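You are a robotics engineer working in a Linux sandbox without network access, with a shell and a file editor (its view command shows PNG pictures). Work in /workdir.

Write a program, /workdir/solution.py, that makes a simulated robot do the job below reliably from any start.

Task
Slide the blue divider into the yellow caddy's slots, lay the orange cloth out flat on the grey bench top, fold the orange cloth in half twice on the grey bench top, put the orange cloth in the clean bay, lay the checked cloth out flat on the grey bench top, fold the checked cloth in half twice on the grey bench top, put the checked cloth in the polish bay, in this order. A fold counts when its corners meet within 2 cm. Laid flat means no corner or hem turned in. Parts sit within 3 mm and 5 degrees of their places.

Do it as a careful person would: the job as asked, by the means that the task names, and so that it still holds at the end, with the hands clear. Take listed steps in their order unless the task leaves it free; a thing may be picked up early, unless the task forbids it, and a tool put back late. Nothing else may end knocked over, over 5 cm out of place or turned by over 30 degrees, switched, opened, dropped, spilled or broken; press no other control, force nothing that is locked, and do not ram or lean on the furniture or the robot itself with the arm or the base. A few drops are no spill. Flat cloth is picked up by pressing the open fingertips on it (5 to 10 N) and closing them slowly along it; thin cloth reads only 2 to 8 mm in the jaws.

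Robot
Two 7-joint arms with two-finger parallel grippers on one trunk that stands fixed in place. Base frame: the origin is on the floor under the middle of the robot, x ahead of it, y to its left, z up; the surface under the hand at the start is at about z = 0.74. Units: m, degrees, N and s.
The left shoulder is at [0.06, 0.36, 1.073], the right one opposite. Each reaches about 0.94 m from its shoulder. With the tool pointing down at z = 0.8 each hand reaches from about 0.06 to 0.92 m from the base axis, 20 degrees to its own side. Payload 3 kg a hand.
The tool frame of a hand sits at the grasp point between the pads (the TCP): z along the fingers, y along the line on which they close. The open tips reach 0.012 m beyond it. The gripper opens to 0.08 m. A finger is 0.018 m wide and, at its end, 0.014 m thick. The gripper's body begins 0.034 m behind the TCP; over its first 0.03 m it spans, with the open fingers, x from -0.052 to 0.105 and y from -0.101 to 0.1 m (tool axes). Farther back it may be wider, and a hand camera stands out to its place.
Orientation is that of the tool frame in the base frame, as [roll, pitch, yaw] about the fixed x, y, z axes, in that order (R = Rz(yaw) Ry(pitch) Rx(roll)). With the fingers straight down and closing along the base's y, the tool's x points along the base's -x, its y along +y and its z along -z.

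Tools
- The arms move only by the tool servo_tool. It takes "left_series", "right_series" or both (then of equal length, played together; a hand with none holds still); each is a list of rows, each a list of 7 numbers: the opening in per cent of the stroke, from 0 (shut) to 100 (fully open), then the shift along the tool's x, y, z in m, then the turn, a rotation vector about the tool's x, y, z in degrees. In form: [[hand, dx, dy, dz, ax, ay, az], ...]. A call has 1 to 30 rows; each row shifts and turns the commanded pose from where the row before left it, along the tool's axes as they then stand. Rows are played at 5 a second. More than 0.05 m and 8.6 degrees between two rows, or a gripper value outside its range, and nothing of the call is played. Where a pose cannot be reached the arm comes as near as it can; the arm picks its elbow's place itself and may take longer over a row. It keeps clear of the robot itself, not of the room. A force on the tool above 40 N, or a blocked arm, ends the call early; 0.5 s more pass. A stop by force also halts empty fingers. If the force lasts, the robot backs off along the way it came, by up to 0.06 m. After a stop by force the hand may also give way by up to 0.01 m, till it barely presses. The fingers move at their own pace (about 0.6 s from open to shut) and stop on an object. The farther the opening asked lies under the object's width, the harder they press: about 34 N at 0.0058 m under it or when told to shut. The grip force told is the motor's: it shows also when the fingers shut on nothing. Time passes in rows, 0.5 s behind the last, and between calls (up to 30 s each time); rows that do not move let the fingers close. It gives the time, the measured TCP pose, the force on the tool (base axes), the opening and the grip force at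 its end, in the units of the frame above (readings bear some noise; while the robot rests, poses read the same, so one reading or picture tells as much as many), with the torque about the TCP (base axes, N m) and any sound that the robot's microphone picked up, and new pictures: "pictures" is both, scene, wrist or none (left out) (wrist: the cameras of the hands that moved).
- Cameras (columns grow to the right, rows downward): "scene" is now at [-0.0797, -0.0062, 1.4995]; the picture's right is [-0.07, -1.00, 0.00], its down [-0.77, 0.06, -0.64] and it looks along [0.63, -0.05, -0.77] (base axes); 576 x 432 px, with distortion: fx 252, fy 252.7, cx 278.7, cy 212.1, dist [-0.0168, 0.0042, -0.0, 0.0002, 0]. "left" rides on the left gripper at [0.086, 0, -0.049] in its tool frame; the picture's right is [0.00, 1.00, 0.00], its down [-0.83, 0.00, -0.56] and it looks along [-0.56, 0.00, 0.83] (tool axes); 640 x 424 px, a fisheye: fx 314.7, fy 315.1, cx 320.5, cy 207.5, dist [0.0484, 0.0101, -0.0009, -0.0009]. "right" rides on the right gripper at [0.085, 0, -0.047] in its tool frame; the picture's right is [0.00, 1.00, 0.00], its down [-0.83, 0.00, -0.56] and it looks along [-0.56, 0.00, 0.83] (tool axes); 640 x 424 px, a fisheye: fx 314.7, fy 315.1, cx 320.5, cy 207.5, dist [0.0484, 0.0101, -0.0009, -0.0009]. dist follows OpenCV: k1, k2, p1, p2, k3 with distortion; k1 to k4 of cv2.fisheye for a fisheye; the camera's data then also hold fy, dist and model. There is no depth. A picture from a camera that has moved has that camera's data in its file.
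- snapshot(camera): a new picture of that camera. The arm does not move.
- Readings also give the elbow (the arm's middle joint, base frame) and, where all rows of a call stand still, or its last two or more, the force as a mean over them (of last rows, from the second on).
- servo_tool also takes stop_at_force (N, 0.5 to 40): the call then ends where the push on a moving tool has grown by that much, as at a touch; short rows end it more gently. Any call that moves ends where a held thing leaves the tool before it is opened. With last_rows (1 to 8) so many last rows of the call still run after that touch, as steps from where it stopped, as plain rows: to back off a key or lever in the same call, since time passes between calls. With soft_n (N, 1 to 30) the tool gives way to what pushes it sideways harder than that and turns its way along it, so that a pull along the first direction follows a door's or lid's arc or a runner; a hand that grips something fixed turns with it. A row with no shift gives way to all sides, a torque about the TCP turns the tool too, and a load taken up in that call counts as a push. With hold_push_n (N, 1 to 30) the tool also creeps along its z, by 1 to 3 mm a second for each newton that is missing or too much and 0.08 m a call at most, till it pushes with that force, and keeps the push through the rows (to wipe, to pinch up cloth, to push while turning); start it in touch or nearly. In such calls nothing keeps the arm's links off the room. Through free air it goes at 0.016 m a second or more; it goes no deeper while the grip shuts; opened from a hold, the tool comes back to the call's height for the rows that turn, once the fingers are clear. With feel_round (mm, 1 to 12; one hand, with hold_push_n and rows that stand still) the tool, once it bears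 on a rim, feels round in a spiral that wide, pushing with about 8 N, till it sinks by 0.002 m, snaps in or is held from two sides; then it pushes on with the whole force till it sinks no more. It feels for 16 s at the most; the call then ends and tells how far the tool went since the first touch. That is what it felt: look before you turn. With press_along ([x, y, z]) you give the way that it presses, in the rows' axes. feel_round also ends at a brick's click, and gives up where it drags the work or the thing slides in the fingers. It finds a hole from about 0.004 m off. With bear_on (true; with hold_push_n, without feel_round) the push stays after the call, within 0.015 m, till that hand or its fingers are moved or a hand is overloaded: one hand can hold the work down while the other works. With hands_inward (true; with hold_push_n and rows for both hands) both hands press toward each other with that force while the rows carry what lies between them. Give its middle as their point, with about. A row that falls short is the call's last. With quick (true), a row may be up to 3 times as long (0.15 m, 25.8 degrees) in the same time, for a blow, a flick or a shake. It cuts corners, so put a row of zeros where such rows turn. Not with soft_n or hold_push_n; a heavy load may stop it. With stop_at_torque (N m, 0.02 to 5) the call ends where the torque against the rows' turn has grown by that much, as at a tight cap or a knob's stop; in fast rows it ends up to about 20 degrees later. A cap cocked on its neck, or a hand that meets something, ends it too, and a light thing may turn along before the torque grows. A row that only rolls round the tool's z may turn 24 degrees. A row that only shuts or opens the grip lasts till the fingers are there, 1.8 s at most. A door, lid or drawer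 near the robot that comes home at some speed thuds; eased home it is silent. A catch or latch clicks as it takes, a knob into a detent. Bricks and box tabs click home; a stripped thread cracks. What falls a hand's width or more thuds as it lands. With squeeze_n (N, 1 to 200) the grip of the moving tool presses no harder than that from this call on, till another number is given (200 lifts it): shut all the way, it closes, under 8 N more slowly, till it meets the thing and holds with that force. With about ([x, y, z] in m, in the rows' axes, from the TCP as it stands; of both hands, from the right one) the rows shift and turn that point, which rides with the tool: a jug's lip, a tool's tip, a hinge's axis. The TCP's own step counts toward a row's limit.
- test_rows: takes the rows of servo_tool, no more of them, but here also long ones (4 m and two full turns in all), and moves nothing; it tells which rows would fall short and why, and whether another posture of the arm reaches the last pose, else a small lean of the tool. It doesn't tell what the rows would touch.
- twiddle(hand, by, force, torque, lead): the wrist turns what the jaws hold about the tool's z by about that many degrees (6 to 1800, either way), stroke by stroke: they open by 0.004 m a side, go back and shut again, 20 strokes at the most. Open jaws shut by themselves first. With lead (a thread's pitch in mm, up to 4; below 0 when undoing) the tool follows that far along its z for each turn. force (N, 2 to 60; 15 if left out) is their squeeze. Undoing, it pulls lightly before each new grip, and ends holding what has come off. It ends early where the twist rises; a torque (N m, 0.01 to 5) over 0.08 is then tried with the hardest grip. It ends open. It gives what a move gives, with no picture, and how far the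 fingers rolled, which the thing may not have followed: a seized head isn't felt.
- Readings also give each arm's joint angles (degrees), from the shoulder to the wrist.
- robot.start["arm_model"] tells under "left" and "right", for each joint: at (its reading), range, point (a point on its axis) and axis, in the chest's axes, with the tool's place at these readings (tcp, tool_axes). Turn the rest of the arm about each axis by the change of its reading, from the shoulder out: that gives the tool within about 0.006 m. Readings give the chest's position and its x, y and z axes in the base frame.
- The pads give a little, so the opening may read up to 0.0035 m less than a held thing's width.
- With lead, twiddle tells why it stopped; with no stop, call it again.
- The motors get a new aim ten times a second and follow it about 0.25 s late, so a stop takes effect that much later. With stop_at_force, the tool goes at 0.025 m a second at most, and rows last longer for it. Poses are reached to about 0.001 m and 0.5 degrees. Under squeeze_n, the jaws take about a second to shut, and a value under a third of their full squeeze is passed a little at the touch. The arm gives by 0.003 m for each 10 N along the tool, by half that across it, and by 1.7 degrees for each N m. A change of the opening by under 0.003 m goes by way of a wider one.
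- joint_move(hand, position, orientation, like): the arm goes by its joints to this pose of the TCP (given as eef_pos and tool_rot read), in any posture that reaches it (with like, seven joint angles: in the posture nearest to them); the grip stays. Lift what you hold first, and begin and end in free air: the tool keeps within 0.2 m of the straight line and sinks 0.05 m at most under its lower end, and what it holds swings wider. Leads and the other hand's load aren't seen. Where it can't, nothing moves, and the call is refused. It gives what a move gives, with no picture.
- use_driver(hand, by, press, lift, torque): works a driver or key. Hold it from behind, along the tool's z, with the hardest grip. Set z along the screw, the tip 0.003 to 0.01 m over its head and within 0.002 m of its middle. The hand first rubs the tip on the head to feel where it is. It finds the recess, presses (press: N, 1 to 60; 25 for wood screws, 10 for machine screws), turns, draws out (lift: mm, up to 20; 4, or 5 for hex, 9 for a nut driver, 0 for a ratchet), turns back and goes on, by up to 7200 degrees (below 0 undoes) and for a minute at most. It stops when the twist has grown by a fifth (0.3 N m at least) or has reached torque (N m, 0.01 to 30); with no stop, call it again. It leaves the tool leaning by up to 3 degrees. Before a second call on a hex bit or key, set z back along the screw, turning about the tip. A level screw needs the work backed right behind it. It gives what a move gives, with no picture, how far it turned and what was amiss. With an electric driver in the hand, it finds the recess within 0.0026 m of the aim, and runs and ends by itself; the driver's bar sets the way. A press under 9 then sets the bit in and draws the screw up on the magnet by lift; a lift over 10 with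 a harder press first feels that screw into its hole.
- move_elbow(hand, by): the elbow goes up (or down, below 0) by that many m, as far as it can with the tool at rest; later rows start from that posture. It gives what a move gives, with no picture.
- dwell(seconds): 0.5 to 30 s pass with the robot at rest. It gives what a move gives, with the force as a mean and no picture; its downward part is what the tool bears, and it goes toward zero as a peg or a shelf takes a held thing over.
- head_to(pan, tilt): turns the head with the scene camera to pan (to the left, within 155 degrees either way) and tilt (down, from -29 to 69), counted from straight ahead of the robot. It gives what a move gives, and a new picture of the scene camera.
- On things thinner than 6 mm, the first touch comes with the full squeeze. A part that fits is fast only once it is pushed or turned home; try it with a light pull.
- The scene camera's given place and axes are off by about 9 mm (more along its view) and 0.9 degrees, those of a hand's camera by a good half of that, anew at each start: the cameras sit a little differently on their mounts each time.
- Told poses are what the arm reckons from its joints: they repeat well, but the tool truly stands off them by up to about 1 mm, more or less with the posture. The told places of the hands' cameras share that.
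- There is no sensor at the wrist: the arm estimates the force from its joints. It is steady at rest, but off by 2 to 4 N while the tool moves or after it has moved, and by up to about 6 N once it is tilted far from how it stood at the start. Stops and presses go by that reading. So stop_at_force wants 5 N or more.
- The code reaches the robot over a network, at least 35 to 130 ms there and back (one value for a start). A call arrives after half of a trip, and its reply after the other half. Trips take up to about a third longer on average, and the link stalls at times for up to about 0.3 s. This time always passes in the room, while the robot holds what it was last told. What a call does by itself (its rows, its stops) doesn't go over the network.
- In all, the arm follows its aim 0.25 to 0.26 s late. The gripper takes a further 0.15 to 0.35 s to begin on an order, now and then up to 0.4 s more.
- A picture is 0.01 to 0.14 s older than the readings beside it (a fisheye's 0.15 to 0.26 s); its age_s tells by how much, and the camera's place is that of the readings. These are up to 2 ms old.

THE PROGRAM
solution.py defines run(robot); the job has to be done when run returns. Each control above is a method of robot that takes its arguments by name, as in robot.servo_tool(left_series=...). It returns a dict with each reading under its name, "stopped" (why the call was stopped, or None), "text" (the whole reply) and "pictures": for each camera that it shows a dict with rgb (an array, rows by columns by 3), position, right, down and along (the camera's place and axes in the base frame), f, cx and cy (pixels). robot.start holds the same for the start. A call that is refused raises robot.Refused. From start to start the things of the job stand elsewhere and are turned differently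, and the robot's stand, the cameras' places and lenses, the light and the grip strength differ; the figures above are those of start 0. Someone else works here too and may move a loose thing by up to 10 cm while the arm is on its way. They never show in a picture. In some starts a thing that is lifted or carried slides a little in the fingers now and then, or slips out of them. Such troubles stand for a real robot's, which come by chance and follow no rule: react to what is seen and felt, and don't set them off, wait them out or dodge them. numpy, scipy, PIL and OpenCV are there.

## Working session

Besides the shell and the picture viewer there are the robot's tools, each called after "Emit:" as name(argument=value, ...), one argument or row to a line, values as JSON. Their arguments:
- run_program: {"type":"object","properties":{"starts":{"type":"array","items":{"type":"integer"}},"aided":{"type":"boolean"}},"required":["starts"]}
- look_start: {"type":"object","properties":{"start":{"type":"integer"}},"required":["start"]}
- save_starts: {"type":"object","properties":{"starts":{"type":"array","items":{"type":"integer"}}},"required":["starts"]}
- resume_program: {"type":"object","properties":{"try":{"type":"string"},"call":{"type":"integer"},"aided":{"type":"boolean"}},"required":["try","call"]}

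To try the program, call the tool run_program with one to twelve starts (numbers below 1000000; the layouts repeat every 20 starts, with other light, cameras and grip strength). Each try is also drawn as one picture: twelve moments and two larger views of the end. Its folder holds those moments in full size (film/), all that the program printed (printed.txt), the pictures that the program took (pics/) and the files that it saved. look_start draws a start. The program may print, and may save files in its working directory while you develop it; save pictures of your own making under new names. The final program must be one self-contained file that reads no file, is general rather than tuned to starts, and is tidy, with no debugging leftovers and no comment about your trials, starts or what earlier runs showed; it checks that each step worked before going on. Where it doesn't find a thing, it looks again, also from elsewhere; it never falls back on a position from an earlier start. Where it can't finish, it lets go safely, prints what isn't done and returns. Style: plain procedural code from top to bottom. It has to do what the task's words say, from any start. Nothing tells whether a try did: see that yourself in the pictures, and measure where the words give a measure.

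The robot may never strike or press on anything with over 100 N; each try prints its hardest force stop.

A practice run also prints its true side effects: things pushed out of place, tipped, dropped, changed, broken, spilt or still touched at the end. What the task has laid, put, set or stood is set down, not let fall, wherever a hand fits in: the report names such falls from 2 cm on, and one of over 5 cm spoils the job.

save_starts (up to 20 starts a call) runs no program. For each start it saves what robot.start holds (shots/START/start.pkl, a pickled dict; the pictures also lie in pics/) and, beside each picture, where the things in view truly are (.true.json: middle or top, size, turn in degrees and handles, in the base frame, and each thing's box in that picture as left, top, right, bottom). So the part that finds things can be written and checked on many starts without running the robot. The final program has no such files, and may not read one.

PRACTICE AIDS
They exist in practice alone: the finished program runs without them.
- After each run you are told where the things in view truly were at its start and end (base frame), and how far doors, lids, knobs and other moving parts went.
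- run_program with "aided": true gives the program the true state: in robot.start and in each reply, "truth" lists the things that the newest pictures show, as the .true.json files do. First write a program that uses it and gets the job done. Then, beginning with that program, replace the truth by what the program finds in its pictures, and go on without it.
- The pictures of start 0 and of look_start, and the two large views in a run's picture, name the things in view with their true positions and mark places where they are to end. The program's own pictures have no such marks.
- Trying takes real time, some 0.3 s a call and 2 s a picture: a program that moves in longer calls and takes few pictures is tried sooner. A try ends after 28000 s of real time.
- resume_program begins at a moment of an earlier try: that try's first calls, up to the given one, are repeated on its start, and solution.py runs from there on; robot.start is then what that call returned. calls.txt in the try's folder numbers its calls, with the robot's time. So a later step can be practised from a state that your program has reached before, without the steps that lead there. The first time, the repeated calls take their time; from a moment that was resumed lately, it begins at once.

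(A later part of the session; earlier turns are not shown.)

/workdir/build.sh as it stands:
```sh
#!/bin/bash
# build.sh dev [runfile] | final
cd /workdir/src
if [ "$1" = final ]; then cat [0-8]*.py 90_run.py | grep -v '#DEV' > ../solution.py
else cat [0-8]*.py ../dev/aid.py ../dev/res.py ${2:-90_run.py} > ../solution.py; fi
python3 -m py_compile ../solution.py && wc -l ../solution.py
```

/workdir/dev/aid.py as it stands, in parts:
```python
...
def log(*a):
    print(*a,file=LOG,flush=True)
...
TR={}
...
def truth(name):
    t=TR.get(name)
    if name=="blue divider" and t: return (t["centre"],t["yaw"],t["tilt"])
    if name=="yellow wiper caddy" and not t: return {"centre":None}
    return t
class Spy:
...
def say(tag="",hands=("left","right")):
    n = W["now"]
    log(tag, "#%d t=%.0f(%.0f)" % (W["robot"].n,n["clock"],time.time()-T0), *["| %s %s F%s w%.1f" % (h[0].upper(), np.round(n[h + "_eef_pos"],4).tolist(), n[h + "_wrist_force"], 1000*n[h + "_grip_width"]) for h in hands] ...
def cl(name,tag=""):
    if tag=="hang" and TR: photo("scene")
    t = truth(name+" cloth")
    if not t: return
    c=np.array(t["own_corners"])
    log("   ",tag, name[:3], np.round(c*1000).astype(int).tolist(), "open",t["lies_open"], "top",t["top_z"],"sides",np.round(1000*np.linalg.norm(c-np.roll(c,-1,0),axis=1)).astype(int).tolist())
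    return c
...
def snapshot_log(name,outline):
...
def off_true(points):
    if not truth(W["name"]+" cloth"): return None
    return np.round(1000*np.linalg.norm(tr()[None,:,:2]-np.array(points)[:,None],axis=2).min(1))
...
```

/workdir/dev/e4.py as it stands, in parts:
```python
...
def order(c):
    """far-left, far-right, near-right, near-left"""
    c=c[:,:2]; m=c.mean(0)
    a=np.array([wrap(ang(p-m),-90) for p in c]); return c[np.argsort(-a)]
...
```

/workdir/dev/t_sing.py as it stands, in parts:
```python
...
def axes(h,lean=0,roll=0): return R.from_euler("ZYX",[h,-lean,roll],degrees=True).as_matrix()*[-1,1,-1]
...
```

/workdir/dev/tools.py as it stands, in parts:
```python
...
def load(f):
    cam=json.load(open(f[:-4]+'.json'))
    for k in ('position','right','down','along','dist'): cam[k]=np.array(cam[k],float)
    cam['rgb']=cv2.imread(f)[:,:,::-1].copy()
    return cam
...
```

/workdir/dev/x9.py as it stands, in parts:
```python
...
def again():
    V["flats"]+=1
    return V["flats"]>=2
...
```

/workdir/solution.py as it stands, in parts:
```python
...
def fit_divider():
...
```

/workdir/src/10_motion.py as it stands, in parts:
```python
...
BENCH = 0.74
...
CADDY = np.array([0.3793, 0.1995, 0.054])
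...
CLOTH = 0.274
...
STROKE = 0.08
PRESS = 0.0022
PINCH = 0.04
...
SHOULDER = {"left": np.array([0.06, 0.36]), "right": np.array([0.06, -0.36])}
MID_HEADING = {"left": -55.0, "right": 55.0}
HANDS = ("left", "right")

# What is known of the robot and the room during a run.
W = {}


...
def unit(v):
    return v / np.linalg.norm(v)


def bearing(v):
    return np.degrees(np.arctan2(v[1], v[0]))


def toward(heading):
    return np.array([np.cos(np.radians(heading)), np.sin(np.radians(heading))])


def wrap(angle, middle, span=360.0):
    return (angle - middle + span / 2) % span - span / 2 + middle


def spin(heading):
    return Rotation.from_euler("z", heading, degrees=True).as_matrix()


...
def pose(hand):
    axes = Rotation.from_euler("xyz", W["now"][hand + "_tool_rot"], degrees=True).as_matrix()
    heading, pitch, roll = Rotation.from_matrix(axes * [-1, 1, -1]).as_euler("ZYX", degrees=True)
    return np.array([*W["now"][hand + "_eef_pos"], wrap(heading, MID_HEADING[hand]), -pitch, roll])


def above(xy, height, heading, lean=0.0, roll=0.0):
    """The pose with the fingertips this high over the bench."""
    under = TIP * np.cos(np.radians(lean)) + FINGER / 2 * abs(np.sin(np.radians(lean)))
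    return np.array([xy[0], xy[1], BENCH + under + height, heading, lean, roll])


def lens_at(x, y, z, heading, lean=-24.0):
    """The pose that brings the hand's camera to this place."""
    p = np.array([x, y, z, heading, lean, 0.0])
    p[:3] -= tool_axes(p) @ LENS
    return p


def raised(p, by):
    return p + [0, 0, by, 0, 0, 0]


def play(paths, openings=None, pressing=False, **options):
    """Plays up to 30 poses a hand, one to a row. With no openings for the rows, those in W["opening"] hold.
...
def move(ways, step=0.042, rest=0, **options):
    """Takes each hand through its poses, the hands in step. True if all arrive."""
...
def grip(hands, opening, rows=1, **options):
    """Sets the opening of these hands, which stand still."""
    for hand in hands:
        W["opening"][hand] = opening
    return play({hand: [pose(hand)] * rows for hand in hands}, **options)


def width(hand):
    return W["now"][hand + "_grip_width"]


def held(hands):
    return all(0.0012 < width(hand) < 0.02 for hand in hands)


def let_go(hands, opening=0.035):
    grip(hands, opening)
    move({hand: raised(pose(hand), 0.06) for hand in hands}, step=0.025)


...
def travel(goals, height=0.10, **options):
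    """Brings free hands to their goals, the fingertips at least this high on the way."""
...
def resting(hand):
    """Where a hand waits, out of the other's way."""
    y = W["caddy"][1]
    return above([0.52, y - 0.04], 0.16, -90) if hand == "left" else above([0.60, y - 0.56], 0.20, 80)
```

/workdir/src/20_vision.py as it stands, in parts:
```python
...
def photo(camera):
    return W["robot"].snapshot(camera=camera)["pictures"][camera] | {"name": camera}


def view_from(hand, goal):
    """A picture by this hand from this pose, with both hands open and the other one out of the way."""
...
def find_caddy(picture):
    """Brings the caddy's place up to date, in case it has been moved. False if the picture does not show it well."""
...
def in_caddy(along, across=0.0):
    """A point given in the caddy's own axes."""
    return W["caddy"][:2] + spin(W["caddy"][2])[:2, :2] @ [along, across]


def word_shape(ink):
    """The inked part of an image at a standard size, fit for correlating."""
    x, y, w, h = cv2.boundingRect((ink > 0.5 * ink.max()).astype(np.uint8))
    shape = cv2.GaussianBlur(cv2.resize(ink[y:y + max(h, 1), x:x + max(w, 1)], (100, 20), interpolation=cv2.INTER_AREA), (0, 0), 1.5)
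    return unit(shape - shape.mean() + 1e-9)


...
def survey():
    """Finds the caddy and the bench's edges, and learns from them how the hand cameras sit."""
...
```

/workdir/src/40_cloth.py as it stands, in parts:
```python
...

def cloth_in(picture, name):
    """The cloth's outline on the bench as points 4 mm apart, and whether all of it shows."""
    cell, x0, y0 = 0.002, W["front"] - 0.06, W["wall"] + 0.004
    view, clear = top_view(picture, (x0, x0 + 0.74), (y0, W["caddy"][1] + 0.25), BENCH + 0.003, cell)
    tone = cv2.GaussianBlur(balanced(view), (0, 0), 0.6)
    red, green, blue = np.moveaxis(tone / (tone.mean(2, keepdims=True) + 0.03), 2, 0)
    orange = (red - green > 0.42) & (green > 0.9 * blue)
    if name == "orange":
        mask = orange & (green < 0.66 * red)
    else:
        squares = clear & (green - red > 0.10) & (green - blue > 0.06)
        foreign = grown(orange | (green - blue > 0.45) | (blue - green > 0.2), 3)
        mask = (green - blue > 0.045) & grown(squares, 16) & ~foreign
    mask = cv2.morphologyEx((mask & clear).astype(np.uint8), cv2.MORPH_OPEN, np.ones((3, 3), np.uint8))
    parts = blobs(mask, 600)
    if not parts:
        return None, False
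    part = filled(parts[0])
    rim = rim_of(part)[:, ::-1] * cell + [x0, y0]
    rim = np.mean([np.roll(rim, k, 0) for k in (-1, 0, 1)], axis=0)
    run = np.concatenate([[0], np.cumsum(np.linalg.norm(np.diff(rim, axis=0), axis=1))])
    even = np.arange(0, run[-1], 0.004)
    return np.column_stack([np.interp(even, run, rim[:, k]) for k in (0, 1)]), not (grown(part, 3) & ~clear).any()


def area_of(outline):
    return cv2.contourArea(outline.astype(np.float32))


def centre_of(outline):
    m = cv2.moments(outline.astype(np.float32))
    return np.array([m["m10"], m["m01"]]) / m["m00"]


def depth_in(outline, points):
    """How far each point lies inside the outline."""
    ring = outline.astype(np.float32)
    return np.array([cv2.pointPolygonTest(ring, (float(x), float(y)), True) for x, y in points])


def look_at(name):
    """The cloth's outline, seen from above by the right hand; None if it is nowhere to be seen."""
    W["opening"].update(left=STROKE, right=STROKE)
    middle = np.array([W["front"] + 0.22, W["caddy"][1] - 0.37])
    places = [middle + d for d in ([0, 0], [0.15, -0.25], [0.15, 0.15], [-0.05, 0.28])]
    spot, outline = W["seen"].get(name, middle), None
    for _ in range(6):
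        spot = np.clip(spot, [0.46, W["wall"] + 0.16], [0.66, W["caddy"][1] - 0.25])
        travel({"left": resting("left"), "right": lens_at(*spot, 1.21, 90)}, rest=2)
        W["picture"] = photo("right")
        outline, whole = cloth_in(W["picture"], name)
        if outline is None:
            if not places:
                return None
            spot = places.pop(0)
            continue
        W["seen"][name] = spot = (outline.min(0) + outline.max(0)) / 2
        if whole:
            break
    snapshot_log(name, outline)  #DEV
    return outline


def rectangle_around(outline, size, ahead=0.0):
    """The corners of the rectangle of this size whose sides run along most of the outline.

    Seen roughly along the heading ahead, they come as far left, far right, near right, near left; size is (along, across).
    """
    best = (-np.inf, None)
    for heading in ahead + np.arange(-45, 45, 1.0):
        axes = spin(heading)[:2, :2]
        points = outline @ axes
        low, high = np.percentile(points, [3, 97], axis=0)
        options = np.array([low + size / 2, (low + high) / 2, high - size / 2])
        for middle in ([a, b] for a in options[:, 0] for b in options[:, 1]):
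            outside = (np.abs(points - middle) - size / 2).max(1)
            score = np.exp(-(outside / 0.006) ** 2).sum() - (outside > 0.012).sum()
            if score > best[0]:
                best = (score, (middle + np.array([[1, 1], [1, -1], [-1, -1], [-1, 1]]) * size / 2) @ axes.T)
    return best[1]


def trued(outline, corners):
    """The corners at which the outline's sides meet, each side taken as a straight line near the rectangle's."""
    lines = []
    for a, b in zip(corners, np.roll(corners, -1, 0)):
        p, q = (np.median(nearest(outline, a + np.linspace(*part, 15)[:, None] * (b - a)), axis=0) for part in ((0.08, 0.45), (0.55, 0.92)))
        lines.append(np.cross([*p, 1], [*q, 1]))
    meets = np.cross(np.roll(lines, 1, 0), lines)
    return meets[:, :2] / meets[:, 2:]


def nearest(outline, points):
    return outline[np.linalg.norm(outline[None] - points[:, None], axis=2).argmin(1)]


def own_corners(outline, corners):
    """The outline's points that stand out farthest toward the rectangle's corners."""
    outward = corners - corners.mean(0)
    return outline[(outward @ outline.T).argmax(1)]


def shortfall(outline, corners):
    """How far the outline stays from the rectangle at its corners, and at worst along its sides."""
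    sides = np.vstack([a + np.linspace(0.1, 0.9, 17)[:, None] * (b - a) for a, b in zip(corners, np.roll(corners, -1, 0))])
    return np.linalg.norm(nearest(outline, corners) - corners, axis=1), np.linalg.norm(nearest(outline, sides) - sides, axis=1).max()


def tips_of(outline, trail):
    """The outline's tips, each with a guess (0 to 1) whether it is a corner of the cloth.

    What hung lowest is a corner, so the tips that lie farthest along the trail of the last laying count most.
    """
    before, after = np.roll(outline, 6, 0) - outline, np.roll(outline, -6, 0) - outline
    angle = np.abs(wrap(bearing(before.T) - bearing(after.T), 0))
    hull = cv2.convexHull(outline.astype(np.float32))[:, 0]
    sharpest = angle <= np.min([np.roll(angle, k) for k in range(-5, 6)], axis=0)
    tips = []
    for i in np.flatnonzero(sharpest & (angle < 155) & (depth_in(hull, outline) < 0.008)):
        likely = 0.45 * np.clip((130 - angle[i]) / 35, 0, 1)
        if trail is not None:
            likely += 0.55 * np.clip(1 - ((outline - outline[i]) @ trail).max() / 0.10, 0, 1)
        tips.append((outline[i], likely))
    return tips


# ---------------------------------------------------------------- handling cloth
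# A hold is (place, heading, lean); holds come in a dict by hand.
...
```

```bash
cd /workdir; cp src/40_cloth.py dev/old7_40_cloth.py; python3 - <<'E'
import re
s=open('src/40_cloth.py').read()
head=s[:s.index('# ---------------------------------------------------------------- handling cloth')]
head=head.replace('def cloth_in(picture, name):\n    """The cloth\'s outline on the bench as points 4 mm apart, and whether all of it shows."""',
 'def cloth_in(picture, name, height=0.003):\n    """The cloth\'s outline at this height over the bench, as points 4 mm apart, and whether all of it shows."""')
head=head.replace('(y0, W["caddy"][1] + 0.25), BENCH + 0.003, cell)','(y0, W["caddy"][1] + 0.35), BENCH + height, cell)')
a=head.index('def look_at'); b=head.index('def rectangle_around')
head=head[:a]+'''def look_at(name):
    """The cloth's outline, seen from above by the right hand; None if it is nowhere to be seen."""
    middle = np.array([W["front"] + 0.22, W["caddy"][1] - 0.37])
    places = [middle + d for d in ([0, 0], [0.15, -0.25], [0.15, 0.15], [-0.05, 0.28])]
    spot, outline = W["seen"].get(name, middle), None
    for _ in range(6):
        spot, last = np.clip(spot, [0.46, W["wall"] + 0.16], [0.66, W["caddy"][1] - 0.25]), outline
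        picture = view_from("right", lens_at(*spot, 1.21, 90))
        W["picture"] = picture  #DEV
        outline, whole = cloth_in(picture, name)
        if outline is not None:
            W["seen"][name] = spot = (outline.min(0) + outline.max(0)) / 2
        elif places:
            spot = places.pop(0)
        if whole or (outline is None and not places) or (outline is not None and last is not None):
            break
    snapshot_log(name, outline)  #DEV
    return outline


'''+head[b:]
a=head.index('def shortfall'); b=head.index('def tips_of')
head=head[:a]+'''def sides_of(corners):
    return np.linalg.norm(np.roll(corners, -1, 0) - corners, axis=1)


def measure(outline, size, ahead=0.0):
    """Takes the outline as a four-sided shape of about this size.

    Gives its corners, how far the outline stays from the worst of them, and how far it strays from the sides.
    """
    corners = trued(outline, rectangle_around(outline, size, ahead))
    sides = np.vstack([a + np.linspace(0.1, 0.9, 17)[:, None] * (b - a) for a, b in zip(corners, np.roll(corners, -1, 0))])
    blunt, inside = (np.linalg.norm(nearest(outline, points) - points, axis=1).max() for points in (corners, sides))
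    return corners, blunt, max(inside, -depth_in(corners, outline).min())


'''+head[b:]
head=head.replace("return meets[:, :2] / meets[:, 2:]","return np.clip(meets[:, :2] / (meets[:, 2:] + 1e-12), corners - 0.1, corners + 0.1)")
open('src/40_cloth.py','w').write(head.rstrip()+'\n\n\n')
E
cat > src/50_handling.py <<'E'
# ---------------------------------------------------------------- handling cloth
# A hold is (place, heading, lean); holds come in a dict by hand.

def lane():
    """The y along which the left hand lays cloth down, clear of the caddy."""
    return W["caddy"][1] - 0.255


def free_at(hand, xy, heading, lean=0.0):
    """Whether the hand reaches the bench there, clear of the wall and the caddy."""
    reach = np.linalg.norm(xy - 0.2 * np.sin(np.radians(lean)) * toward(heading) - SHOULDER[hand])
    if not 0.30 < reach < 0.805 or abs(heading - MID_HEADING[hand]) > 125 or xy[0] < W["front"] + 0.02:
        return False
    body = [[a, b] for a in (-0.112, -0.03, 0.052) for b in (-0.10, -0.05, 0, 0.05, 0.10) if a > -0.1 or abs(b) < 0.06]
    body = xy + np.array(body) @ spin(heading)[:2, :2].T
    return body[:, 1].min() > W["wall"] + 0.015 and (np.abs(by_caddy(body)) - CADDY[:2] / 2).max(1).min() > 0.003


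def leans(gap):
    """How far the left and the right hand lean apart to keep their wrists clear, with the fingers this far apart."""
    both = max(0.205 - gap, 0) / 0.2
    left = max(both / 2, min(both, 0.26))
    return np.degrees(np.arcsin([left, both - left]))


def spot_near(outline, tip, heading, fingers):
    """The place on the cloth nearest to one of its tips; with fingers, both open fingertips stand on the cloth there."""
    grid = tip + np.mgrid[-0.045:0.046:0.003, -0.045:0.046:0.003].reshape(2, -1).T
    finger = (PINCH / 2 + 0.007) * toward(heading + 90)
    lack = 4 * (0.014 - depth_in(outline, grid)).clip(0)
    for side in (-1, 1):
        lack += 1.25 * fingers * (0.004 - depth_in(outline, grid + side * finger)).clip(0)
    return grid[np.argmin(np.linalg.norm(grid - tip, axis=1) + lack)]


def pair_holds(a, b):
    """Holds for both hands at these places, the fingers closing across the line between them; None if out of reach."""
    left, right = (a, b) if a[1] > b[1] else (b, a)
    heading, gap = bearing(right - left), np.linalg.norm(right - left)
    if gap < 0.09 or not bearing(left - SHOULDER["left"]) - 118 < heading < bearing(right - SHOULDER["right"]) - 60:
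        return None
    holds = {"left": (left, heading, leans(gap)[0]), "right": (right, heading + 180, leans(gap)[1])}
    return holds if all(free_at(hand, *holds[hand]) for hand in HANDS) else None


def tip_holds(outline, a, b, fingers):
    return pair_holds(*(spot_near(outline, tip, bearing(b - a), fingers) for tip in (a, b)))


def gap_of(holds):
    return np.linalg.norm(holds["left"][0] - holds["right"][0])


def touch(holds, opening, level=0.0):
    """Sets the open fingertips on the cloth, which lies at this level over the bench."""
    for hand in holds:
        W["opening"][hand] = opening
    ways = {hand: [above(xy, level + height, *turn) for height in (0.07, 0.025)] for hand, (xy, *turn) in holds.items()}
    if not travel({hand: ways.get(hand, resting(hand)) for hand in HANDS}, height=0.07 + level):
        return False
    move({hand: [above(xy, level + height, *turn) for height in (0.009, 0.004, 0.001)] for hand, (xy, *turn) in holds.items()}, step=0.009, rest=1)
    say("touch", holds)  #DEV
    return True


def pinch(holds, opening, press=PRESS, pinned=(0.0, 0.0), level=0.0):
    """Presses the open fingertips on the cloth and closes them slowly along it. True if each hand has some.

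    With pinned, the finger on that side stays where it is.
    """
    if not touch(holds, opening, level):
        return False
    start, gap = {hand: pose(hand) for hand in holds}, opening
    for _ in range(4):
        gaps = [gap, *np.linspace(gap, 0, int(gap / 0.005) + 2), 0, 0]
        creep = [np.array([*np.multiply(pinned, opening - g) / 2, -press - 0.0002 * (i % 2), 0, 0, 0]) for i, g in enumerate([gap, *gaps[:-1]])]
        if not play({hand: [start[hand] + shift for shift in creep] for hand in holds}, gaps, True, squeeze_n=30):
            break
        gap, press = min(gap, max(width(hand) for hand in holds)), 0.8 * press
    say("pinch", holds)  #DEV
    if held(holds):
        return True
    let_go(holds)
    return False


def slide(holds, shift, turn=0.0):
    """Draws the cloth along the bench under the pressing fingertips, and turns it about their middle."""
    if touch(holds, 0.02):
        down = {hand: raised(pose(hand), -0.7 * PRESS) for hand in holds}
        middle = np.mean([p[:2] for p in down.values()], axis=0)
        move({hand: [np.array([*(middle + t * shift + spin(t * turn)[:2, :2] @ (p[:2] - middle)), p[2], p[3] + t * turn, *p[4:]])
                     for t in (0, 0, 0.25, 0.5, 0.75, 1)] for hand, p in down.items()}, step=0.02, rest=1, pressing=True)
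        say("slid", holds)  #DEV
        move({hand: raised(pose(hand), 0.03) for hand in holds}, step=0.015)


def abreast(gap, x, y, height, tilt=0.0, heading=-90.0):
    """Poses for both hands side by side, the left one at x, y; with tilt the fingers point toward the robot."""
    return {"left": above([x, y], height, heading, leans(gap)[0], -tilt),
            "right": above([x, y] + gap * toward(heading), height, heading + 180, leans(gap)[1], tilt)}


def carry(gap, course, **options):
    """Takes both hands side by side through a course. True if they still hold the cloth."""
    return move({hand: [abreast(gap, *stop)[hand] for stop in course] for hand in HANDS}, **options) and held(HANDS)


def hoist(hands, height):
    return move({hand: raised(pose(hand), height) for hand in hands}, step=0.025) and held(hands)


def set_down(hands):
    """Brings whatever the hands still hold back over the bench, lowers it and lets go."""
    say("SET DOWN", hands)  #DEV
    if any(held([hand]) for hand in hands):
        inward = max(0.0, W["front"] + 0.25 - min(pose(hand)[0] for hand in hands))
        upright = {hand: pose(hand) * [1, 1, 1, 1, 1, 0] + [inward, 0, 0.02, 0, 0, 0] for hand in hands}
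        move({hand: [p, above(p[:2], 0.03, *p[3:])] for hand, p in upright.items()}, step=0.03)
    let_go(hands)


def draw_in(gap, length, course):
    """Lets the held cloth down before the bench's edge and draws it in over that edge, which smooths it."""
    out, y, lean = W["front"] - 0.035, lane(), leans(gap)[0]
    fine = carry(gap, [(out, y, length, 45 - 0.8 * lean), (out, y, 0.045 + 0.0006 * lean, 45 - 0.8 * lean)], rest=1)
    say("out")  #DEV
    if fine and carry(gap, course, step=0.025):
        say("laid")  #DEV
        let_go(HANDS, 0.03)
        return True
    set_down(HANDS)
    return False


E
cat > src/60_flat.py <<'E'
# ---------------------------------------------------------------- laying a cloth flat

def stretch(holds, opening, most):
    """Pinches the cloth with both hands, lifts it and draws it taut, at most this wide. Gives the gap between the hands."""
    if not pinch(holds, opening):
        return None
    if hoist(HANDS, 0.08) and carry(gap_of(holds), [(0.58, lane(), 0.27)], step=0.035):
        end = max(lane() - max(gap_of(holds), most), W["wall"] + 0.13)
        move({"right": above([0.58, end], 0.27, 90)}, step=0.004, stop_at_force=6)
        say("taut %.3f" % (lane() - pose("right")[1]))  #DEV
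        if held(HANDS):
            return lane() - pose("right")[1] - 0.004
    set_down(HANDS)
    return None


def lay_away(name, gap):
    """Lays the held cloth down away from the robot. Gives the direction in which it trails."""
    W["seen"][name] = np.array([0.58, lane() - gap / 2])
    return np.array([-1.0, 0.0]) if draw_in(gap, 0.25, [(0.63, lane(), 0.03), (0.69, lane(), 0.01)]) else None


def lay_toward(name, gap):
    """Lays the cloth down toward the robot by the held hem, and lets that hem fall open over the bench's edge."""
    edge, y = W["front"] + 0.012, lane()
    course = [(0.80, y, 0.27, -35), (0.79, y, 0.25, -35), (0.63, y, 0.20, -15), (edge + 0.09, y, 0.06, 25), (edge, y, 0.04, 45)]
    W["seen"][name] = np.array([edge + 0.1, y - gap / 2])
    if carry(gap, course[:2], rest=1) and carry(gap, course[2:], step=0.03):
        say("at edge")  #DEV
        grip(HANDS, 0.035)
        move({hand: pose(hand) + [0.06, 0, 0.08, 0, 0, 0] for hand in HANDS}, step=0.03)
        carry(gap, [(edge + 0.22, y, 0.14, 0)])
    else:
        set_down(HANDS)


def draw_out(name, outline, tips):
    """Lets the cloth hang from one of its tips and draws it out on the bench. Gives the direction in which it trails."""
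    centre = centre_of(outline)
    for tip in [*tips, centre, *W["chance"].permutation(outline)[:20]]:
        across = bearing(centre - tip)
        for heading in sorted((wrap(across + turn, 55) for turn in (0, 180, 90, -90)), key=lambda h: abs(h - 60)):
            spot = spot_near(outline, tip, heading, True)
            if free_at("right", spot, heading):
                log("draw", np.round(spot, 3), round(heading))  #DEV
                start, end = W["wall"] + 0.16, lane() - 0.01
                course = [above([0.52 + 0.07 * t, start + t * (end - start)], height, 90) for t, height in ((0, 0.33), (0.4, 0.25), (0.8, 0.12), (1, 0.012))]
                if not pinch({"right": (spot, heading, 0.0)}, PINCH + 0.01):
                    return None
                fine = hoist(["right"], 0.22) and move({"right": course[0]}, rest=1) and move({"right": course[1:]}, step=0.035)
                (let_go if fine else set_down)(["right"])
                W["seen"][name] = pose("right")[:2] - [0.03, 0.13]
                return np.array([0.0, -1.0])
    fetch(name)
    return None


def fetch(name):
    """Brings a cloth that lies in or beside the caddy back onto the free bench, with the left hand."""
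    for along, across in ((0, 0), (0, 0.25), (0.1, -0.2)):
        outline, _ = cloth_in(view_from("left", lens_at(*in_caddy(along, across), 1.15, -90)), name, 0.01)
        if outline is not None:
            break
    else:
        return False
    spot = by_caddy(centre_of(outline) + W["chance"].normal(0, 0.012, 2))
    if (np.abs(spot) < CADDY[:2] / 2).all():
        spot = np.copysign(np.clip(np.abs(spot), [0.07, 0], [0.15, 0.045]), spot)
    elif (np.abs(spot) < CADDY[:2] / 2 + 0.05).all():
        side = np.argmax(np.abs(spot) - CADDY[:2] / 2)
        spot[side] = np.copysign(CADDY[side] / 2 + 0.05, spot[side])
    heading, spot, goal = W["caddy"][2] - 180 * (spot[0] > 0), in_caddy(*spot), [0.56, lane() - 0.10]
    free = [h for h in (-90, 0, -180, 60) if free_at("left", spot, h)]
    log("fetch", np.round(spot, 3), free)  #DEV
    if pinch({"left": (spot, free[0] if free else heading, 0.0)}, 0.055, level=0.0 if free else 0.011):
        move({"left": [raised(pose("left"), 0.30), above(goal, 0.30, -90), above(goal, 0.03, -90)]}, step=0.03)
        let_go(["left"])
        W["seen"][name] = np.array(goal)
    return True


def clear_away(name):
    """Moves this cloth to the far right, out of the space in which the other one is folded."""
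    goal = np.array([0.77, W["wall"] + 0.10])
    for _ in range(3):
        outline = look_at(name)
        if outline is None or not ((outline[:, 0] < 0.78) & (outline[:, 1] > W["wall"] + 0.25)).any():
            return
        spot = np.clip(centre_of(outline), [0, W["wall"] + 0.125], [0.81, W["caddy"][1] - 0.21])
        if pinch({"right": (spot, 0.0, 0.0)}, 0.06):
            move({"right": [above(spot, 0.19, 0), above(goal, 0.19, -80), above(goal, 0.035, -80)]})
            let_go(["right"])
            W["seen"][name] = goal


def best_holds(outline, trail, doubt):
    """Holds at the two tips that are most likely the ends of one hem; with doubt, chance has a part in the choice."""
    tips, pairs, fingers = tips_of(outline, trail), [], W["chance"].random() < 0.5
    for i, (a, likely_a) in enumerate(tips):
        for b, likely_b in tips[:i]:
            apart, beside = np.linalg.norm(a - b), (outline - a) @ toward(bearing(b - a) + 90)
            score = likely_a + likely_b + 5 * min(apart, CLOTH) - 15 * max(0, apart - CLOTH - 0.015) - 12 * min(beside.max(), -beside.min())
            pairs.append((score + doubt * W["chance"].normal(), a, b))
    for score, a, b in sorted(pairs, key=lambda pair: -pair[0])[:12]:
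        holds = tip_holds(outline, a, b, fingers) if score > 0.4 else None
        if holds:
            log("pair score %.2f" % score, "fingers", fingers, np.round(a, 3), np.round(b, 3), "off true", off_true([a, b]))  #DEV
            return holds
    return None


def smooth(name, outline, tips, doubt):
    """Lays the nearly open cloth down afresh by its best hem, or first turns that hem within reach. False if no hem will do."""
    lack = CLOTH - sides_of(tips)
    cost = (lack - 0.008).clip(0) + [0.003, 0.009, 0, 0.009] + doubt * W["chance"].normal(0, 0.02, 4)
    log("hems", np.round(lack * 1000), np.round(cost * 1000))  #DEV
    for k in [k for k in np.argsort(cost) if abs(lack[k]) < 0.045]:
        a, b = tips[k], tips[(k + 1) % 4]
        along = unit(b - a)
        inward = 0.033 * toward(bearing(along) - 90)
        holds = pair_holds(a + 0.018 * along + inward, b - 0.018 * along + inward)
        if holds:
            log("hem", k, "off true", off_true([a, b]))  #DEV
            gap = stretch(holds, 0.046, CLOTH - 0.03)
            if gap:
                lay_toward(name, gap)
            return True
        centre, goal = centre_of(outline), np.array([0.58, lane() - 0.12])
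        holds = pair_holds(centre + 0.105 * toward(-64), centre - 0.105 * toward(-64))
        if holds:
            log("turn", k)  #DEV
            slide(holds, goal - centre, -np.clip(wrap(bearing(along) + 95, 80, 180), 0, 85))
            W["seen"][name] = goal
            return True
    return False


def lies_flat(outline, leeway):
    """The cloth's corners, if it lies as a whole square with no corner or hem turned in."""
    corners, blunt, stray = measure(outline, np.full(2, CLOTH))
    log("   flat? blunt %.1f stray %.1f" % (1000 * blunt, 1000 * stray), np.round(1000 * sides_of(corners)), "true", off_true(corners))  #DEV
    whole = area_of(outline) > 0.95 * CLOTH ** 2 and np.abs(sides_of(corners) - CLOTH).max() < 0.012 + leeway
    return corners if whole and max(blunt, stray) < 0.0085 + leeway else None


def lay_flat(name):
    """Spreads the cloth until it lies flat where both hands can fold it. Gives its corners."""
    trail, best, stalled, lost = None, 0.0, 0, 0
    while W["now"]["clock"] < PATIENCE and lost < 3:
        outline = look_at(name)
        if outline is None or centre_of(outline)[1] > W["caddy"][1] - 0.13:
            lost += not fetch(name)
            continue
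        share, tips = area_of(outline) / CLOTH ** 2, own_corners(outline, rectangle_around(outline, np.full(2, CLOTH)))
        log("state", name, "share %.2f" % share, "stalled", stalled, "open", (truth(name + " cloth") or {}).get("lies_open"))  #DEV
        holds = tip_holds(outline, tips[0], tips[1], False) if share > 0.65 and outline[:, 0].min() < W["front"] + 0.005 else None
        if holds:
            log("slide")  #DEV
            shift = np.array([max(W["front"] + 0.05, 0.415) + CLOTH - tips[:2, 0].mean(), 0])
            slide(holds, shift)
            W["seen"][name] = W["seen"][name] + shift
            continue
        corners = lies_flat(outline, 0.0005 * min(stalled, 5)) if share > 0.9 else None
        if corners is not None and crease_holds(corners):
            return corners
        stalled = 0 if share > best + 0.03 else stalled + 1
        best = max(best, share)
        if share > 0.72 and stalled % 5 < 4 and smooth(name, outline, tips, 0.12 * min(stalled, 4)):
            trail = None
            continue
        holds = best_holds(outline, trail, 0.2 * min(stalled, 4)) if stalled < 4 or share > 0.72 else None
        if holds:
            gap = stretch(holds, PINCH, 0.35)
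            trail = lay_away(name, gap) if gap else None
        else:
            tips = sorted(tips_of(outline, trail), key=lambda tip: -tip[1] + 0.3 * W["chance"].normal())
            trail, best, stalled = draw_out(name, outline, [tip for tip, _ in tips]), 0.0, 0
    return None


E
cat > src/70_fold.py <<'E'
# ---------------------------------------------------------------- folding and putting away
# A fold is made by lifting the cloth along its middle, so that it hangs in two halves, and laying it down again.

def crease_holds(corners, insets=(0.018, 0.018)):
    """Holds for both hands at the middles of the left and the right side."""
    left, right = (corners[0] + corners[3]) / 2, (corners[1] + corners[2]) / 2
    inward = unit(right - left)
    return pair_holds(left + insets[0] * inward, right - insets[1] * inward)


def lift_crease(holds, opening, press, least):
    """Pinches the cloth into a ridge and lifts it by that. True if both hands have it.

    A ridge that is too thin lacks a layer, one that is too thick is no clean crease: it is smoothed out again.
    """
    opening += W["chance"].uniform(-0.001, 0.001)
    if not holds or not pinch(holds, opening, press):
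        return False
    cl(W["name"], "gathered", "left")  #DEV
    if not all(least < width(hand) < 0.0055 for hand in HANDS):
        play({hand: [raised(pose(hand), -0.002 - 0.0002 * (i % 2)) for i in range(10)] for hand in HANDS}, np.linspace(0.01, opening + 0.014, 10), True)
        move({hand: raised(pose(hand), 0.03) for hand in HANDS}, step=0.01)
        log("RESTORED")  #DEV
        return False
    if hoist(HANDS, CLOTH / 2):
        say("hoisted")  #DEV
        return True
    set_down(HANDS)
    return False


def folded(outline, size, ahead, slack):
    """The corners of the cloth, if it lies as a rectangle of this size with its layers on each other within the slack."""
    if outline is None:
        return None
    corners, blunt, stray = measure(outline, size, ahead)
    excess = sides_of(corners) - np.tile(size[::-1], 2)
    fine = (excess < np.tile(slack[::-1], 2)).all() and excess.min() > -0.016 and blunt < 0.014 and stray < 0.011
    log("FOLDED", fine, "blunt %.0f stray %.0f" % (1000 * blunt, 1000 * stray), "quad", np.round(1000 * sides_of(corners)), "PAIRS", pairs(W["name"]))  #DEV
    return corners if fine else None


def as_strip(name):
    return folded(look_at(name), np.array([CLOTH, CLOTH / 2]), 35, [0.014, 0.006])


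def fold_first(name, corners):
    """Halves the flat cloth and leaves it aslant, so that both hands reach across it. Gives its corners."""
    holds = crease_holds(corners)
    if not lift_crease(holds, 0.047, PRESS, 0.0015):
        return None
    gap, course = gap_of(holds), []
    pivot = np.array([max(W["front"] + 0.10, 0.435), lane() - gap - 0.02])
    for turn, height in ((0, 0.025), (18, 0.015), (36, 0.012), (55, 0.01)):
        spot = pivot + (gap + 0.02) * toward(90 - turn)
        too_far = max(0.0, np.linalg.norm(spot - SHOULDER["left"]) - 0.785)
        course.append((*spot, height, -np.degrees(too_far / 0.2), -90 - turn))
    W["seen"][name] = pivot + [0.08, 0.13]
    return as_strip(name) if draw_in(gap, CLOTH / 2, course) else None


def fold_second(name, corners):
    """Halves the cloth again, across its first crease. Gives its corners: the hems lie left and near."""
    end = max(W["front"] + 0.17, 0.45)
    for _ in range(4):
        holds = crease_holds(corners, (0.02, 0.016))
        if lift_crease(holds, 0.044, 0.005, 0.0028):
            W["seen"][name] = np.array([end - 0.05, lane() - gap_of(holds) / 2])
            if not draw_in(gap_of(holds), CLOTH / 2, [(end - 0.06, lane(), 0.03), (end, lane(), 0.018)]):
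                return None
            return folded(look_at(name), np.full(2, CLOTH / 2), 0, [0.008, 0.014])
        corners = as_strip(name)
        if corners is None:
            return None
    return None


def take_folded(name, corners):
    """Pins the folded cloth with one fingertip and pushes its last crease up against that finger with the other.

    Gives the direction from that crease to the hems, if all layers are in the fingers.
    """
    for _ in range(3):
        inward, depth, opening = unit(corners[3] - corners[0]), 0.03, 0.036
        heading = wrap(bearing(inward) - 90, -90, 180)
        spot = corners[0] + 0.043 * unit(corners[1] - corners[0]) + (depth - opening / 2) * inward
        if pinch({"left": (spot, heading, 0.0, 1.5 * toward(heading + 90) @ inward)}, opening, 0.003, inward):
            cl(name, "edge", "left")  #DEV
            if 0.003 < width("left") < 0.0075:
                return inward
            let_go(["left"])
        corners = folded(look_at(name), np.full(2, CLOTH / 2), 0, [0.008, 0.014])
        if corners is None:
            return None
    return None


def stow(name, bay, corners):
    """Lays the folded cloth into its bay: it is drawn in over the caddy's rim, which keeps its layers together."""
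    middle = W["bay"][bay]
    find_caddy(view_from("left", lens_at(*in_caddy(0), 1.15, -90)))
    inward = take_folded(name, corners)
    if inward is None:
        return False
    along, sense, length, start = middle + np.copysign(0.016, middle), -np.sign(middle), 0.12, pose("left")

    def over(across, height):
        return above(in_caddy(along, sense * across), height, W["caddy"][2] - 180 * (middle > 0))

    peel = [above(start[:2] + part * length * inward, height, start[3]) for part, height in ((0.3, 0.65 * length), (0.7, length + 0.02))]
    if not (move({"left": peel}, step=0.02, rest=1) and held(["left"])):
        set_down(["left"])
        return False
    move({"left": [raised(pose("left"), 0.08), over(-0.165, length + 0.10), over(-0.165, length + 0.038)]}, step=0.03, rest=2)
    say("over bay", ["left"]); cl(name, "hang", "left")  #DEV
    arc = [over(-0.098 + (length - 0.018) * np.sin(a), CADDY[2] + (length - 0.018) * np.cos(a)) for a in (0, 0.4, 0.8, 1.2)]
    move({"left": [*arc, over(length - 0.095, 0.04), over(length - 0.066, 0.016)]}, step=0.015)
    say("in bay", ["left"])  #DEV
    grip(["left"], 0.035)
    move({"left": raised(pose("left"), 0.10)}, step=0.02)
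    W["seen"][name] = in_caddy(middle)
    return stowed(name, bay)


def stowed(name, bay):
    """Looks whether the cloth lies folded, wholly inside its bay."""
    outline, _ = cloth_in(view_from("left", lens_at(*in_caddy(W["bay"][bay]), 1.05, -90)), name, 0.011)
    cl(name, "stowed")  #DEV
    if outline is None:
        return False
    points = by_caddy(outline) - [W["bay"][bay], 0]
    sides = np.array(cv2.minAreaRect(points.astype(np.float32))[1])
    log("STOWED", np.round(1000 * sides), "out", np.round(1000 * np.abs(points).max(0)), "area %.2f" % (4 * area_of(outline) / CLOTH ** 2), "PAIRS", pairs(name))  #DEV
    return np.abs(points).max() < 0.103 and sides.max() < 0.165 and area_of(outline) > 0.78 * (CLOTH / 2) ** 2


def put_away(name, bay):
    """Lays the cloth flat, folds it twice and stows it; after a step that fails it begins afresh."""
    W["name"] = name  #DEV
    while True:
        corners = lay_flat(name)
        if corners is None:
            return False
        for fold in (fold_first, fold_second):
            log(fold.__name__.upper(), name, corners is not None)  #DEV
            corners = None if corners is None else fold(name, corners)
        if corners is not None and stow(name, bay, corners):
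            return True


E
cat > src/90_run.py <<'E'
# ---------------------------------------------------------------- the job

def work():
    """Does the steps in their order. Gives what is left undone, if anything."""
    if not survey():
        return "everything: the caddy was not found"
    if not fit_divider():
        return "the divider and both cloths"
    say("DIVIDER DONE")  #DEV
    W["name"] = "checked"  #DEV
    clear_away("checked")
    if not put_away("orange", "clean"):
        return "the orange cloth and the checked cloth"
    say("ORANGE DONE")  #DEV
    if not put_away("checked", "polish"):
        return "the checked cloth"
    say("CHECKED DONE")  #DEV
    return None


def run(robot):
    robot = Spy(robot)  #DEV
    W.update(robot=robot, now=robot.start, sunk={}, seen={}, opening=dict.fromkeys(HANDS, STROKE), chance=np.random.default_rng(0),
             mount={camera: np.zeros(6) for camera in ("scene", *HANDS)}, divider=(np.zeros(3), np.eye(3)))
    undone = work()
    if "caddy" in W:
        travel({hand: raised(resting(hand), 0.08) for hand in HANDS})
    print("Not done: " + undone if undone else "Done.")
E
python3 - <<'E'
import re
p='/workdir/src/20_vision.py'; s=open(p).read()
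s=s.replace('''def word_shape(ink):''','''def by_caddy(points):
    """Points of the base frame in the caddy's own axes."""
    return (points - W["caddy"][:2]) @ spin(W["caddy"][2])[:2, :2]


def word_shape(ink):''')
open(p,'w').write(s)
p='/workdir/src/10_motion.py'; s=open(p).read()
s=s.replace('''HANDS = ("left", "right")
''','''HANDS = ("left", "right")

# Steps that fail are tried again until the robot's clock shows this many seconds.
PATIENCE = 3600
''')
open(p,'w').write(s)
p='/workdir/dev/aid.py'; s=open(p).read()
s=s.replace('''def cl(name,tag=""):
    if tag=="hang" and TR: photo("scene")''','''def cl(name,tag="",cam=None):
    if cam and TR: photo(cam)''')
s+='''
PATIENCE=1100
'''
open(p,'w').write(s)
E
./build.sh dev; python3 -m pyflakes solution.py 2>/dev/null | head; python3 - <<'E'
import json,glob
for i in range(20):
    T=json.load(open(glob.glob('/workdir/shots/%d/pics/*scene.true.json'%i)[0]))
    T=T if isinstance(T,list) else T.get('things',T)
    print(i,[(o['name'][:7],o['centre'][:2]) for o in T])
E
```

```text
1349 ../solution.pyTraceback (most recent call last):
  File "<stdin>", line 5, in <module>
KeyError: 'centre'
```

```bash
cd /workdir; wc -l src/*.py; ls shots/0/pics; python3 - <<'E'
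import json,glob
for i in range(20):
    T=json.load(open(glob.glob('/workdir/shots/%d/pics/*scene.true.json'%i)[0]))
    T=T if isinstance(T,list) else T.get('things',T)
    print(i,[(o['name'][:7],(o.get('centre') or o.get('top') or o.get('middle') or [None])[:2]) for o in T])
E
```

```text
  181 src/10_motion.py
  322 src/20_vision.py
  143 src/30_divider.py
  134 src/40_cloth.py
  135 src/50_handling.py
  180 src/60_flat.py
  150 src/70_fold.py
   28 src/90_run.py
 1273 total
000_left.json
000_left.png
000_left.true.json
000_right.json
000_right.png
000_right.true.json
000_scene.json
000_scene.png
000_scene.true.json
0 [('blue di', [0.489, 0.421]), ('orange ', [0.412, -0.271]), ('grey be', [0.645, 0.295]), ('clean b', [0.57, 0.25]), ('checked', [0.638, -0.255]), ('polish ', [0.38, 0.25]), ('yellow ', [0.475, 0.25]), ('divider', [0.489, 0.421])]
1 [('blue di', [0.526, 0.439]), ('orange ', [0.512, -0.271]), ('grey be', [0.745, 0.295]), ('clean b', [0.67, 0.25]), ('checked', [0.738, -0.255]), ('polish ', [0.48, 0.25]), ('yellow ', [0.575, 0.25]), ('divider', [0.526, 0.439])]
2 [('blue di', [0.589, 0.407]), ('orange ', [0.512, -0.271]), ('grey be', [0.745, 0.295]), ('clean b', [0.67, 0.25]), ('checked', [0.738, -0.255]), ('polish ', [0.48, 0.25]), ('yellow ', [0.575, 0.25]), ('divider', [0.589, 0.407])]
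3 [('blue di', [0.602, 0.448]), ('orange ', [0.512, -0.271]), ('grey be', [0.745, 0.295]), ('clean b', [0.67, 0.25]), ('checked', [0.738, -0.256]), ('polish ', [0.48, 0.25]), ('yellow ', [0.575, 0.25]), ('divider', [0.602, 0.448])]
4 [('blue di', [0.44, 0.369]), ('orange ', [0.462, -0.321]), ('grey be', [0.695, 0.245]), ('clean b', [0.62, 0.2]), ('checked', [0.688, -0.305]), ('polish ', [0.43, 0.2]), ('yellow ', [0.525, 0.2]), ('divider', [0.44, 0.369])]
5 [('blue di', [0.511, 0.443]), ('orange ', [0.462, -0.271]), ('grey be', [0.695, 0.295]), ('clean b', [0.62, 0.25]), ('checked', [0.688, -0.255]), ('polish ', [0.43, 0.25]), ('yellow ', [0.525, 0.25]), ('divider', [0.511, 0.443])]
6 [('blue di', [0.488, 0.399]), ('orange ', [0.462, -0.271]), ('grey be', [0.695, 0.295]), ('clean b', [0.62, 0.25]), ('checked', [0.688, -0.255]), ('polish ', [0.43, 0.25]), ('yellow ', [0.525, 0.25]), ('divider', [0.488, 0.399])]
7 [('blue di', [0.537, 0.366]), ('orange ', [0.462, -0.321]), ('grey be', [0.695, 0.245]), ('clean b', [0.62, 0.2]), ('checked', [0.688, -0.305]), ('polish ', [0.43, 0.2]), ('yellow ', [0.525, 0.2]), ('divider', [0.537, 0.366])]
8 [('blue di', [0.445, 0.351]), ('orange ', [0.462, -0.321]), ('grey be', [0.695, 0.245]), ('clean b', [0.62, 0.2]), ('checked', [0.688, -0.305]), ('polish ', [0.43, 0.2]), ('yellow ', [0.525, 0.2]), ('divider', [0.445, 0.351])]
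9 [('blue di', [0.46, 0.365]), ('orange ', [0.462, -0.321]), ('grey be', [0.695, 0.245]), ('clean b', [0.62, 0.2]), ('checked', [0.688, -0.305]), ('polish ', [0.43, 0.2]), ('yellow ', [0.525, 0.2]), ('divider', [0.46, 0.365])]
10 [('blue di', [0.489, 0.349]), ('orange ', [0.412, -0.371]), ('grey be', [0.645, 0.195]), ('clean b', [0.57, 0.15]), ('checked', [0.638, -0.355]), ('polish ', [0.38, 0.15]), ('yellow ', [0.475, 0.15]), ('divider', [0.489, 0.349])]
11 [('blue di', [0.551, 0.437]), ('orange ', [0.512, -0.271]), ('grey be', [0.745, 0.295]), ('clean b', [0.67, 0.25]), ('checked', [0.738, -0.256]), ('polish ', [0.48, 0.25]), ('yellow ', [0.575, 0.25]), ('divider', [0.551, 0.437])]
12 [('blue di', [0.516, 0.372]), ('orange ', [0.462, -0.321]), ('grey be', [0.695, 0.245]), ('clean b', [0.62, 0.2]), ('checked', [0.688, -0.306]), ('polish ', [0.43, 0.2]), ('yellow ', [0.525, 0.2]), ('divider', [0.516, 0.372])]
13 [('blue di', [0.593, 0.392]), ('orange ', [0.512, -0.271]), ('grey be', [0.745, 0.295]), ('clean b', [0.67, 0.25]), ('checked', [0.738, -0.255]), ('polish ', [0.48, 0.25]), ('yellow ', [0.575, 0.25]), ('divider', [0.593, 0.392])]
14 [('blue di', [0.442, 0.423]), ('orange ', [0.412, -0.271]), ('grey be', [0.645, 0.295]), ('clean b', [0.57, 0.25]), ('checked', [0.638, -0.255]), ('polish ', [0.38, 0.25]), ('yellow ', [0.475, 0.25]), ('divider', [0.442, 0.423])]
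15 [('blue di', [0.597, 0.384]), ('orange ', [0.512, -0.321]), ('grey be', [0.745, 0.245]), ('clean b', [0.67, 0.2]), ('checked', [0.738, -0.305]), ('polish ', [0.48, 0.2]), ('yellow ', [0.575, 0.2]), ('divider', [0.597, 0.384])]
16 [('blue di', [0.541, 0.398]), ('orange ', [0.462, -0.321]), ('grey be', [0.695, 0.245]), ('clean b', [0.62, 0.2]), ('checked', [0.688, -0.306]), ('polish ', [0.43, 0.2]), ('yellow ', [0.525, 0.2]), ('divider', [0.541, 0.398])]
17 [('blue di', [0.472, 0.364]), ('orange ', [0.462, -0.321]), ('grey be', [0.695, 0.245]), ('clean b', [0.62, 0.2]), ('checked', [0.688, -0.305]), ('polish ', [0.43, 0.2]), ('yellow ', [0.525, 0.2]), ('divider', [0.472, 0.364])]
18 [('blue di', [0.47, 0.441]), ('orange ', [0.462, -0.271]), ('grey be', [0.695, 0.295]), ('clean b', [0.62, 0.25]), ('checked', [0.688, -0.256]), ('polish ', [0.43, 0.25]), ('yellow ', [0.525, 0.25]), ('divider', [0.47, 0.441])]
19 [('blue di', [0.572, 0.443]), ('orange ', [0.512, -0.271]), ('grey be', [0.745, 0.295]), ('clean b', [0.67, 0.25]), ('checked', [0.738, -0.255]), ('polish ', [0.48, 0.25]), ('yellow ', [0.575, 0.25]), ('divider', [0.572, 0.443])]
```

```bash
cd /workdir; python3 -m pyflakes solution.py 2>&1 | head; sed -n 1,75p src/40_cloth.py
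```

```text
python3.13: No module named pyflakes
# ---------------------------------------------------------------- cloths in pictures

def cloth_in(picture, name, height=0.003):
    """The cloth's outline at this height over the bench, as points 4 mm apart, and whether all of it shows."""
    cell, x0, y0 = 0.002, W["front"] - 0.06, W["wall"] + 0.004
    view, clear = top_view(picture, (x0, x0 + 0.74), (y0, W["caddy"][1] + 0.35), BENCH + height, cell)
    tone = cv2.GaussianBlur(balanced(view), (0, 0), 0.6)
    red, green, blue = np.moveaxis(tone / (tone.mean(2, keepdims=True) + 0.03), 2, 0)
    orange = (red - green > 0.42) & (green > 0.9 * blue)
    if name == "orange":
        mask = orange & (green < 0.66 * red)
    else:
        squares = clear & (green - red > 0.10) & (green - blue > 0.06)
        foreign = grown(orange | (green - blue > 0.45) | (blue - green > 0.2), 3)
        mask = (green - blue > 0.045) & grown(squares, 16) & ~foreign
    mask = cv2.morphologyEx((mask & clear).astype(np.uint8), cv2.MORPH_OPEN, np.ones((3, 3), np.uint8))
    parts = blobs(mask, 600)
    if not parts:
        return None, False
    part = filled(parts[0])
    rim = rim_of(part)[:, ::-1] * cell + [x0, y0]
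    rim = np.mean([np.roll(rim, k, 0) for k in (-1, 0, 1)], axis=0)
    run = np.concatenate([[0], np.cumsum(np.linalg.norm(np.diff(rim, axis=0), axis=1))])
    even = np.arange(0, run[-1], 0.004)
    return np.column_stack([np.interp(even, run, rim[:, k]) for k in (0, 1)]), not (grown(part, 3) & ~clear).any()


def area_of(outline):
    return cv2.contourArea(outline.astype(np.float32))


def centre_of(outline):
    m = cv2.moments(outline.astype(np.float32))
    return np.array([m["m10"], m["m01"]]) / m["m00"]


def depth_in(outline, points):
    """How far each point lies inside the outline."""
    ring = outline.astype(np.float32)
    return np.array([cv2.pointPolygonTest(ring, (float(x), float(y)), True) for x, y in points])


def look_at(name):
    """The cloth's outline, seen from above by the right hand; None if it is nowhere to be seen."""
    middle = np.array([W["front"] + 0.22, W["caddy"][1] - 0.37])
    places = [middle + d for d in ([0, 0], [0.15, -0.25], [0.15, 0.15], [-0.05, 0.28])]
    spot, outline = W["seen"].get(name, middle), None
    for _ in range(6):
        spot, last = np.clip(spot, [0.46, W["wall"] + 0.16], [0.66, W["caddy"][1] - 0.25]), outline
        picture = view_from("right", lens_at(*spot, 1.21, 90))
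        W["picture"] = picture  #DEV
        outline, whole = cloth_in(picture, name)
        if outline is not None:
            W["seen"][name] = spot = (outline.min(0) + outline.max(0)) / 2
        elif places:
            spot = places.pop(0)
        if whole or (outline is None and not places) or (outline is not None and last is not None):
            break
    snapshot_log(name, outline)  #DEV
    return outline


def rectangle_around(outline, size, ahead=0.0):
    """The corners of the rectangle of this size whose sides run along most of the outline.

    Seen roughly along the heading ahead, they come as far left, far right, near right, near left; size is (along, across).
    """
    best = (-np.inf, None)
    for heading in ahead + np.arange(-45, 45, 1.0):
        axes = spin(heading)[:2, :2]
        points = outline @ axes
        low, high = np.percentile(points, [3, 97], axis=0)
        options = np.array([low + size / 2, (low + high) / 2, high - size / 2])
        for middle in ([a, b] for a in options[:, 0] for b in options[:, 1]):
            outside = (np.abs(points - middle) - size / 2).max(1)
```

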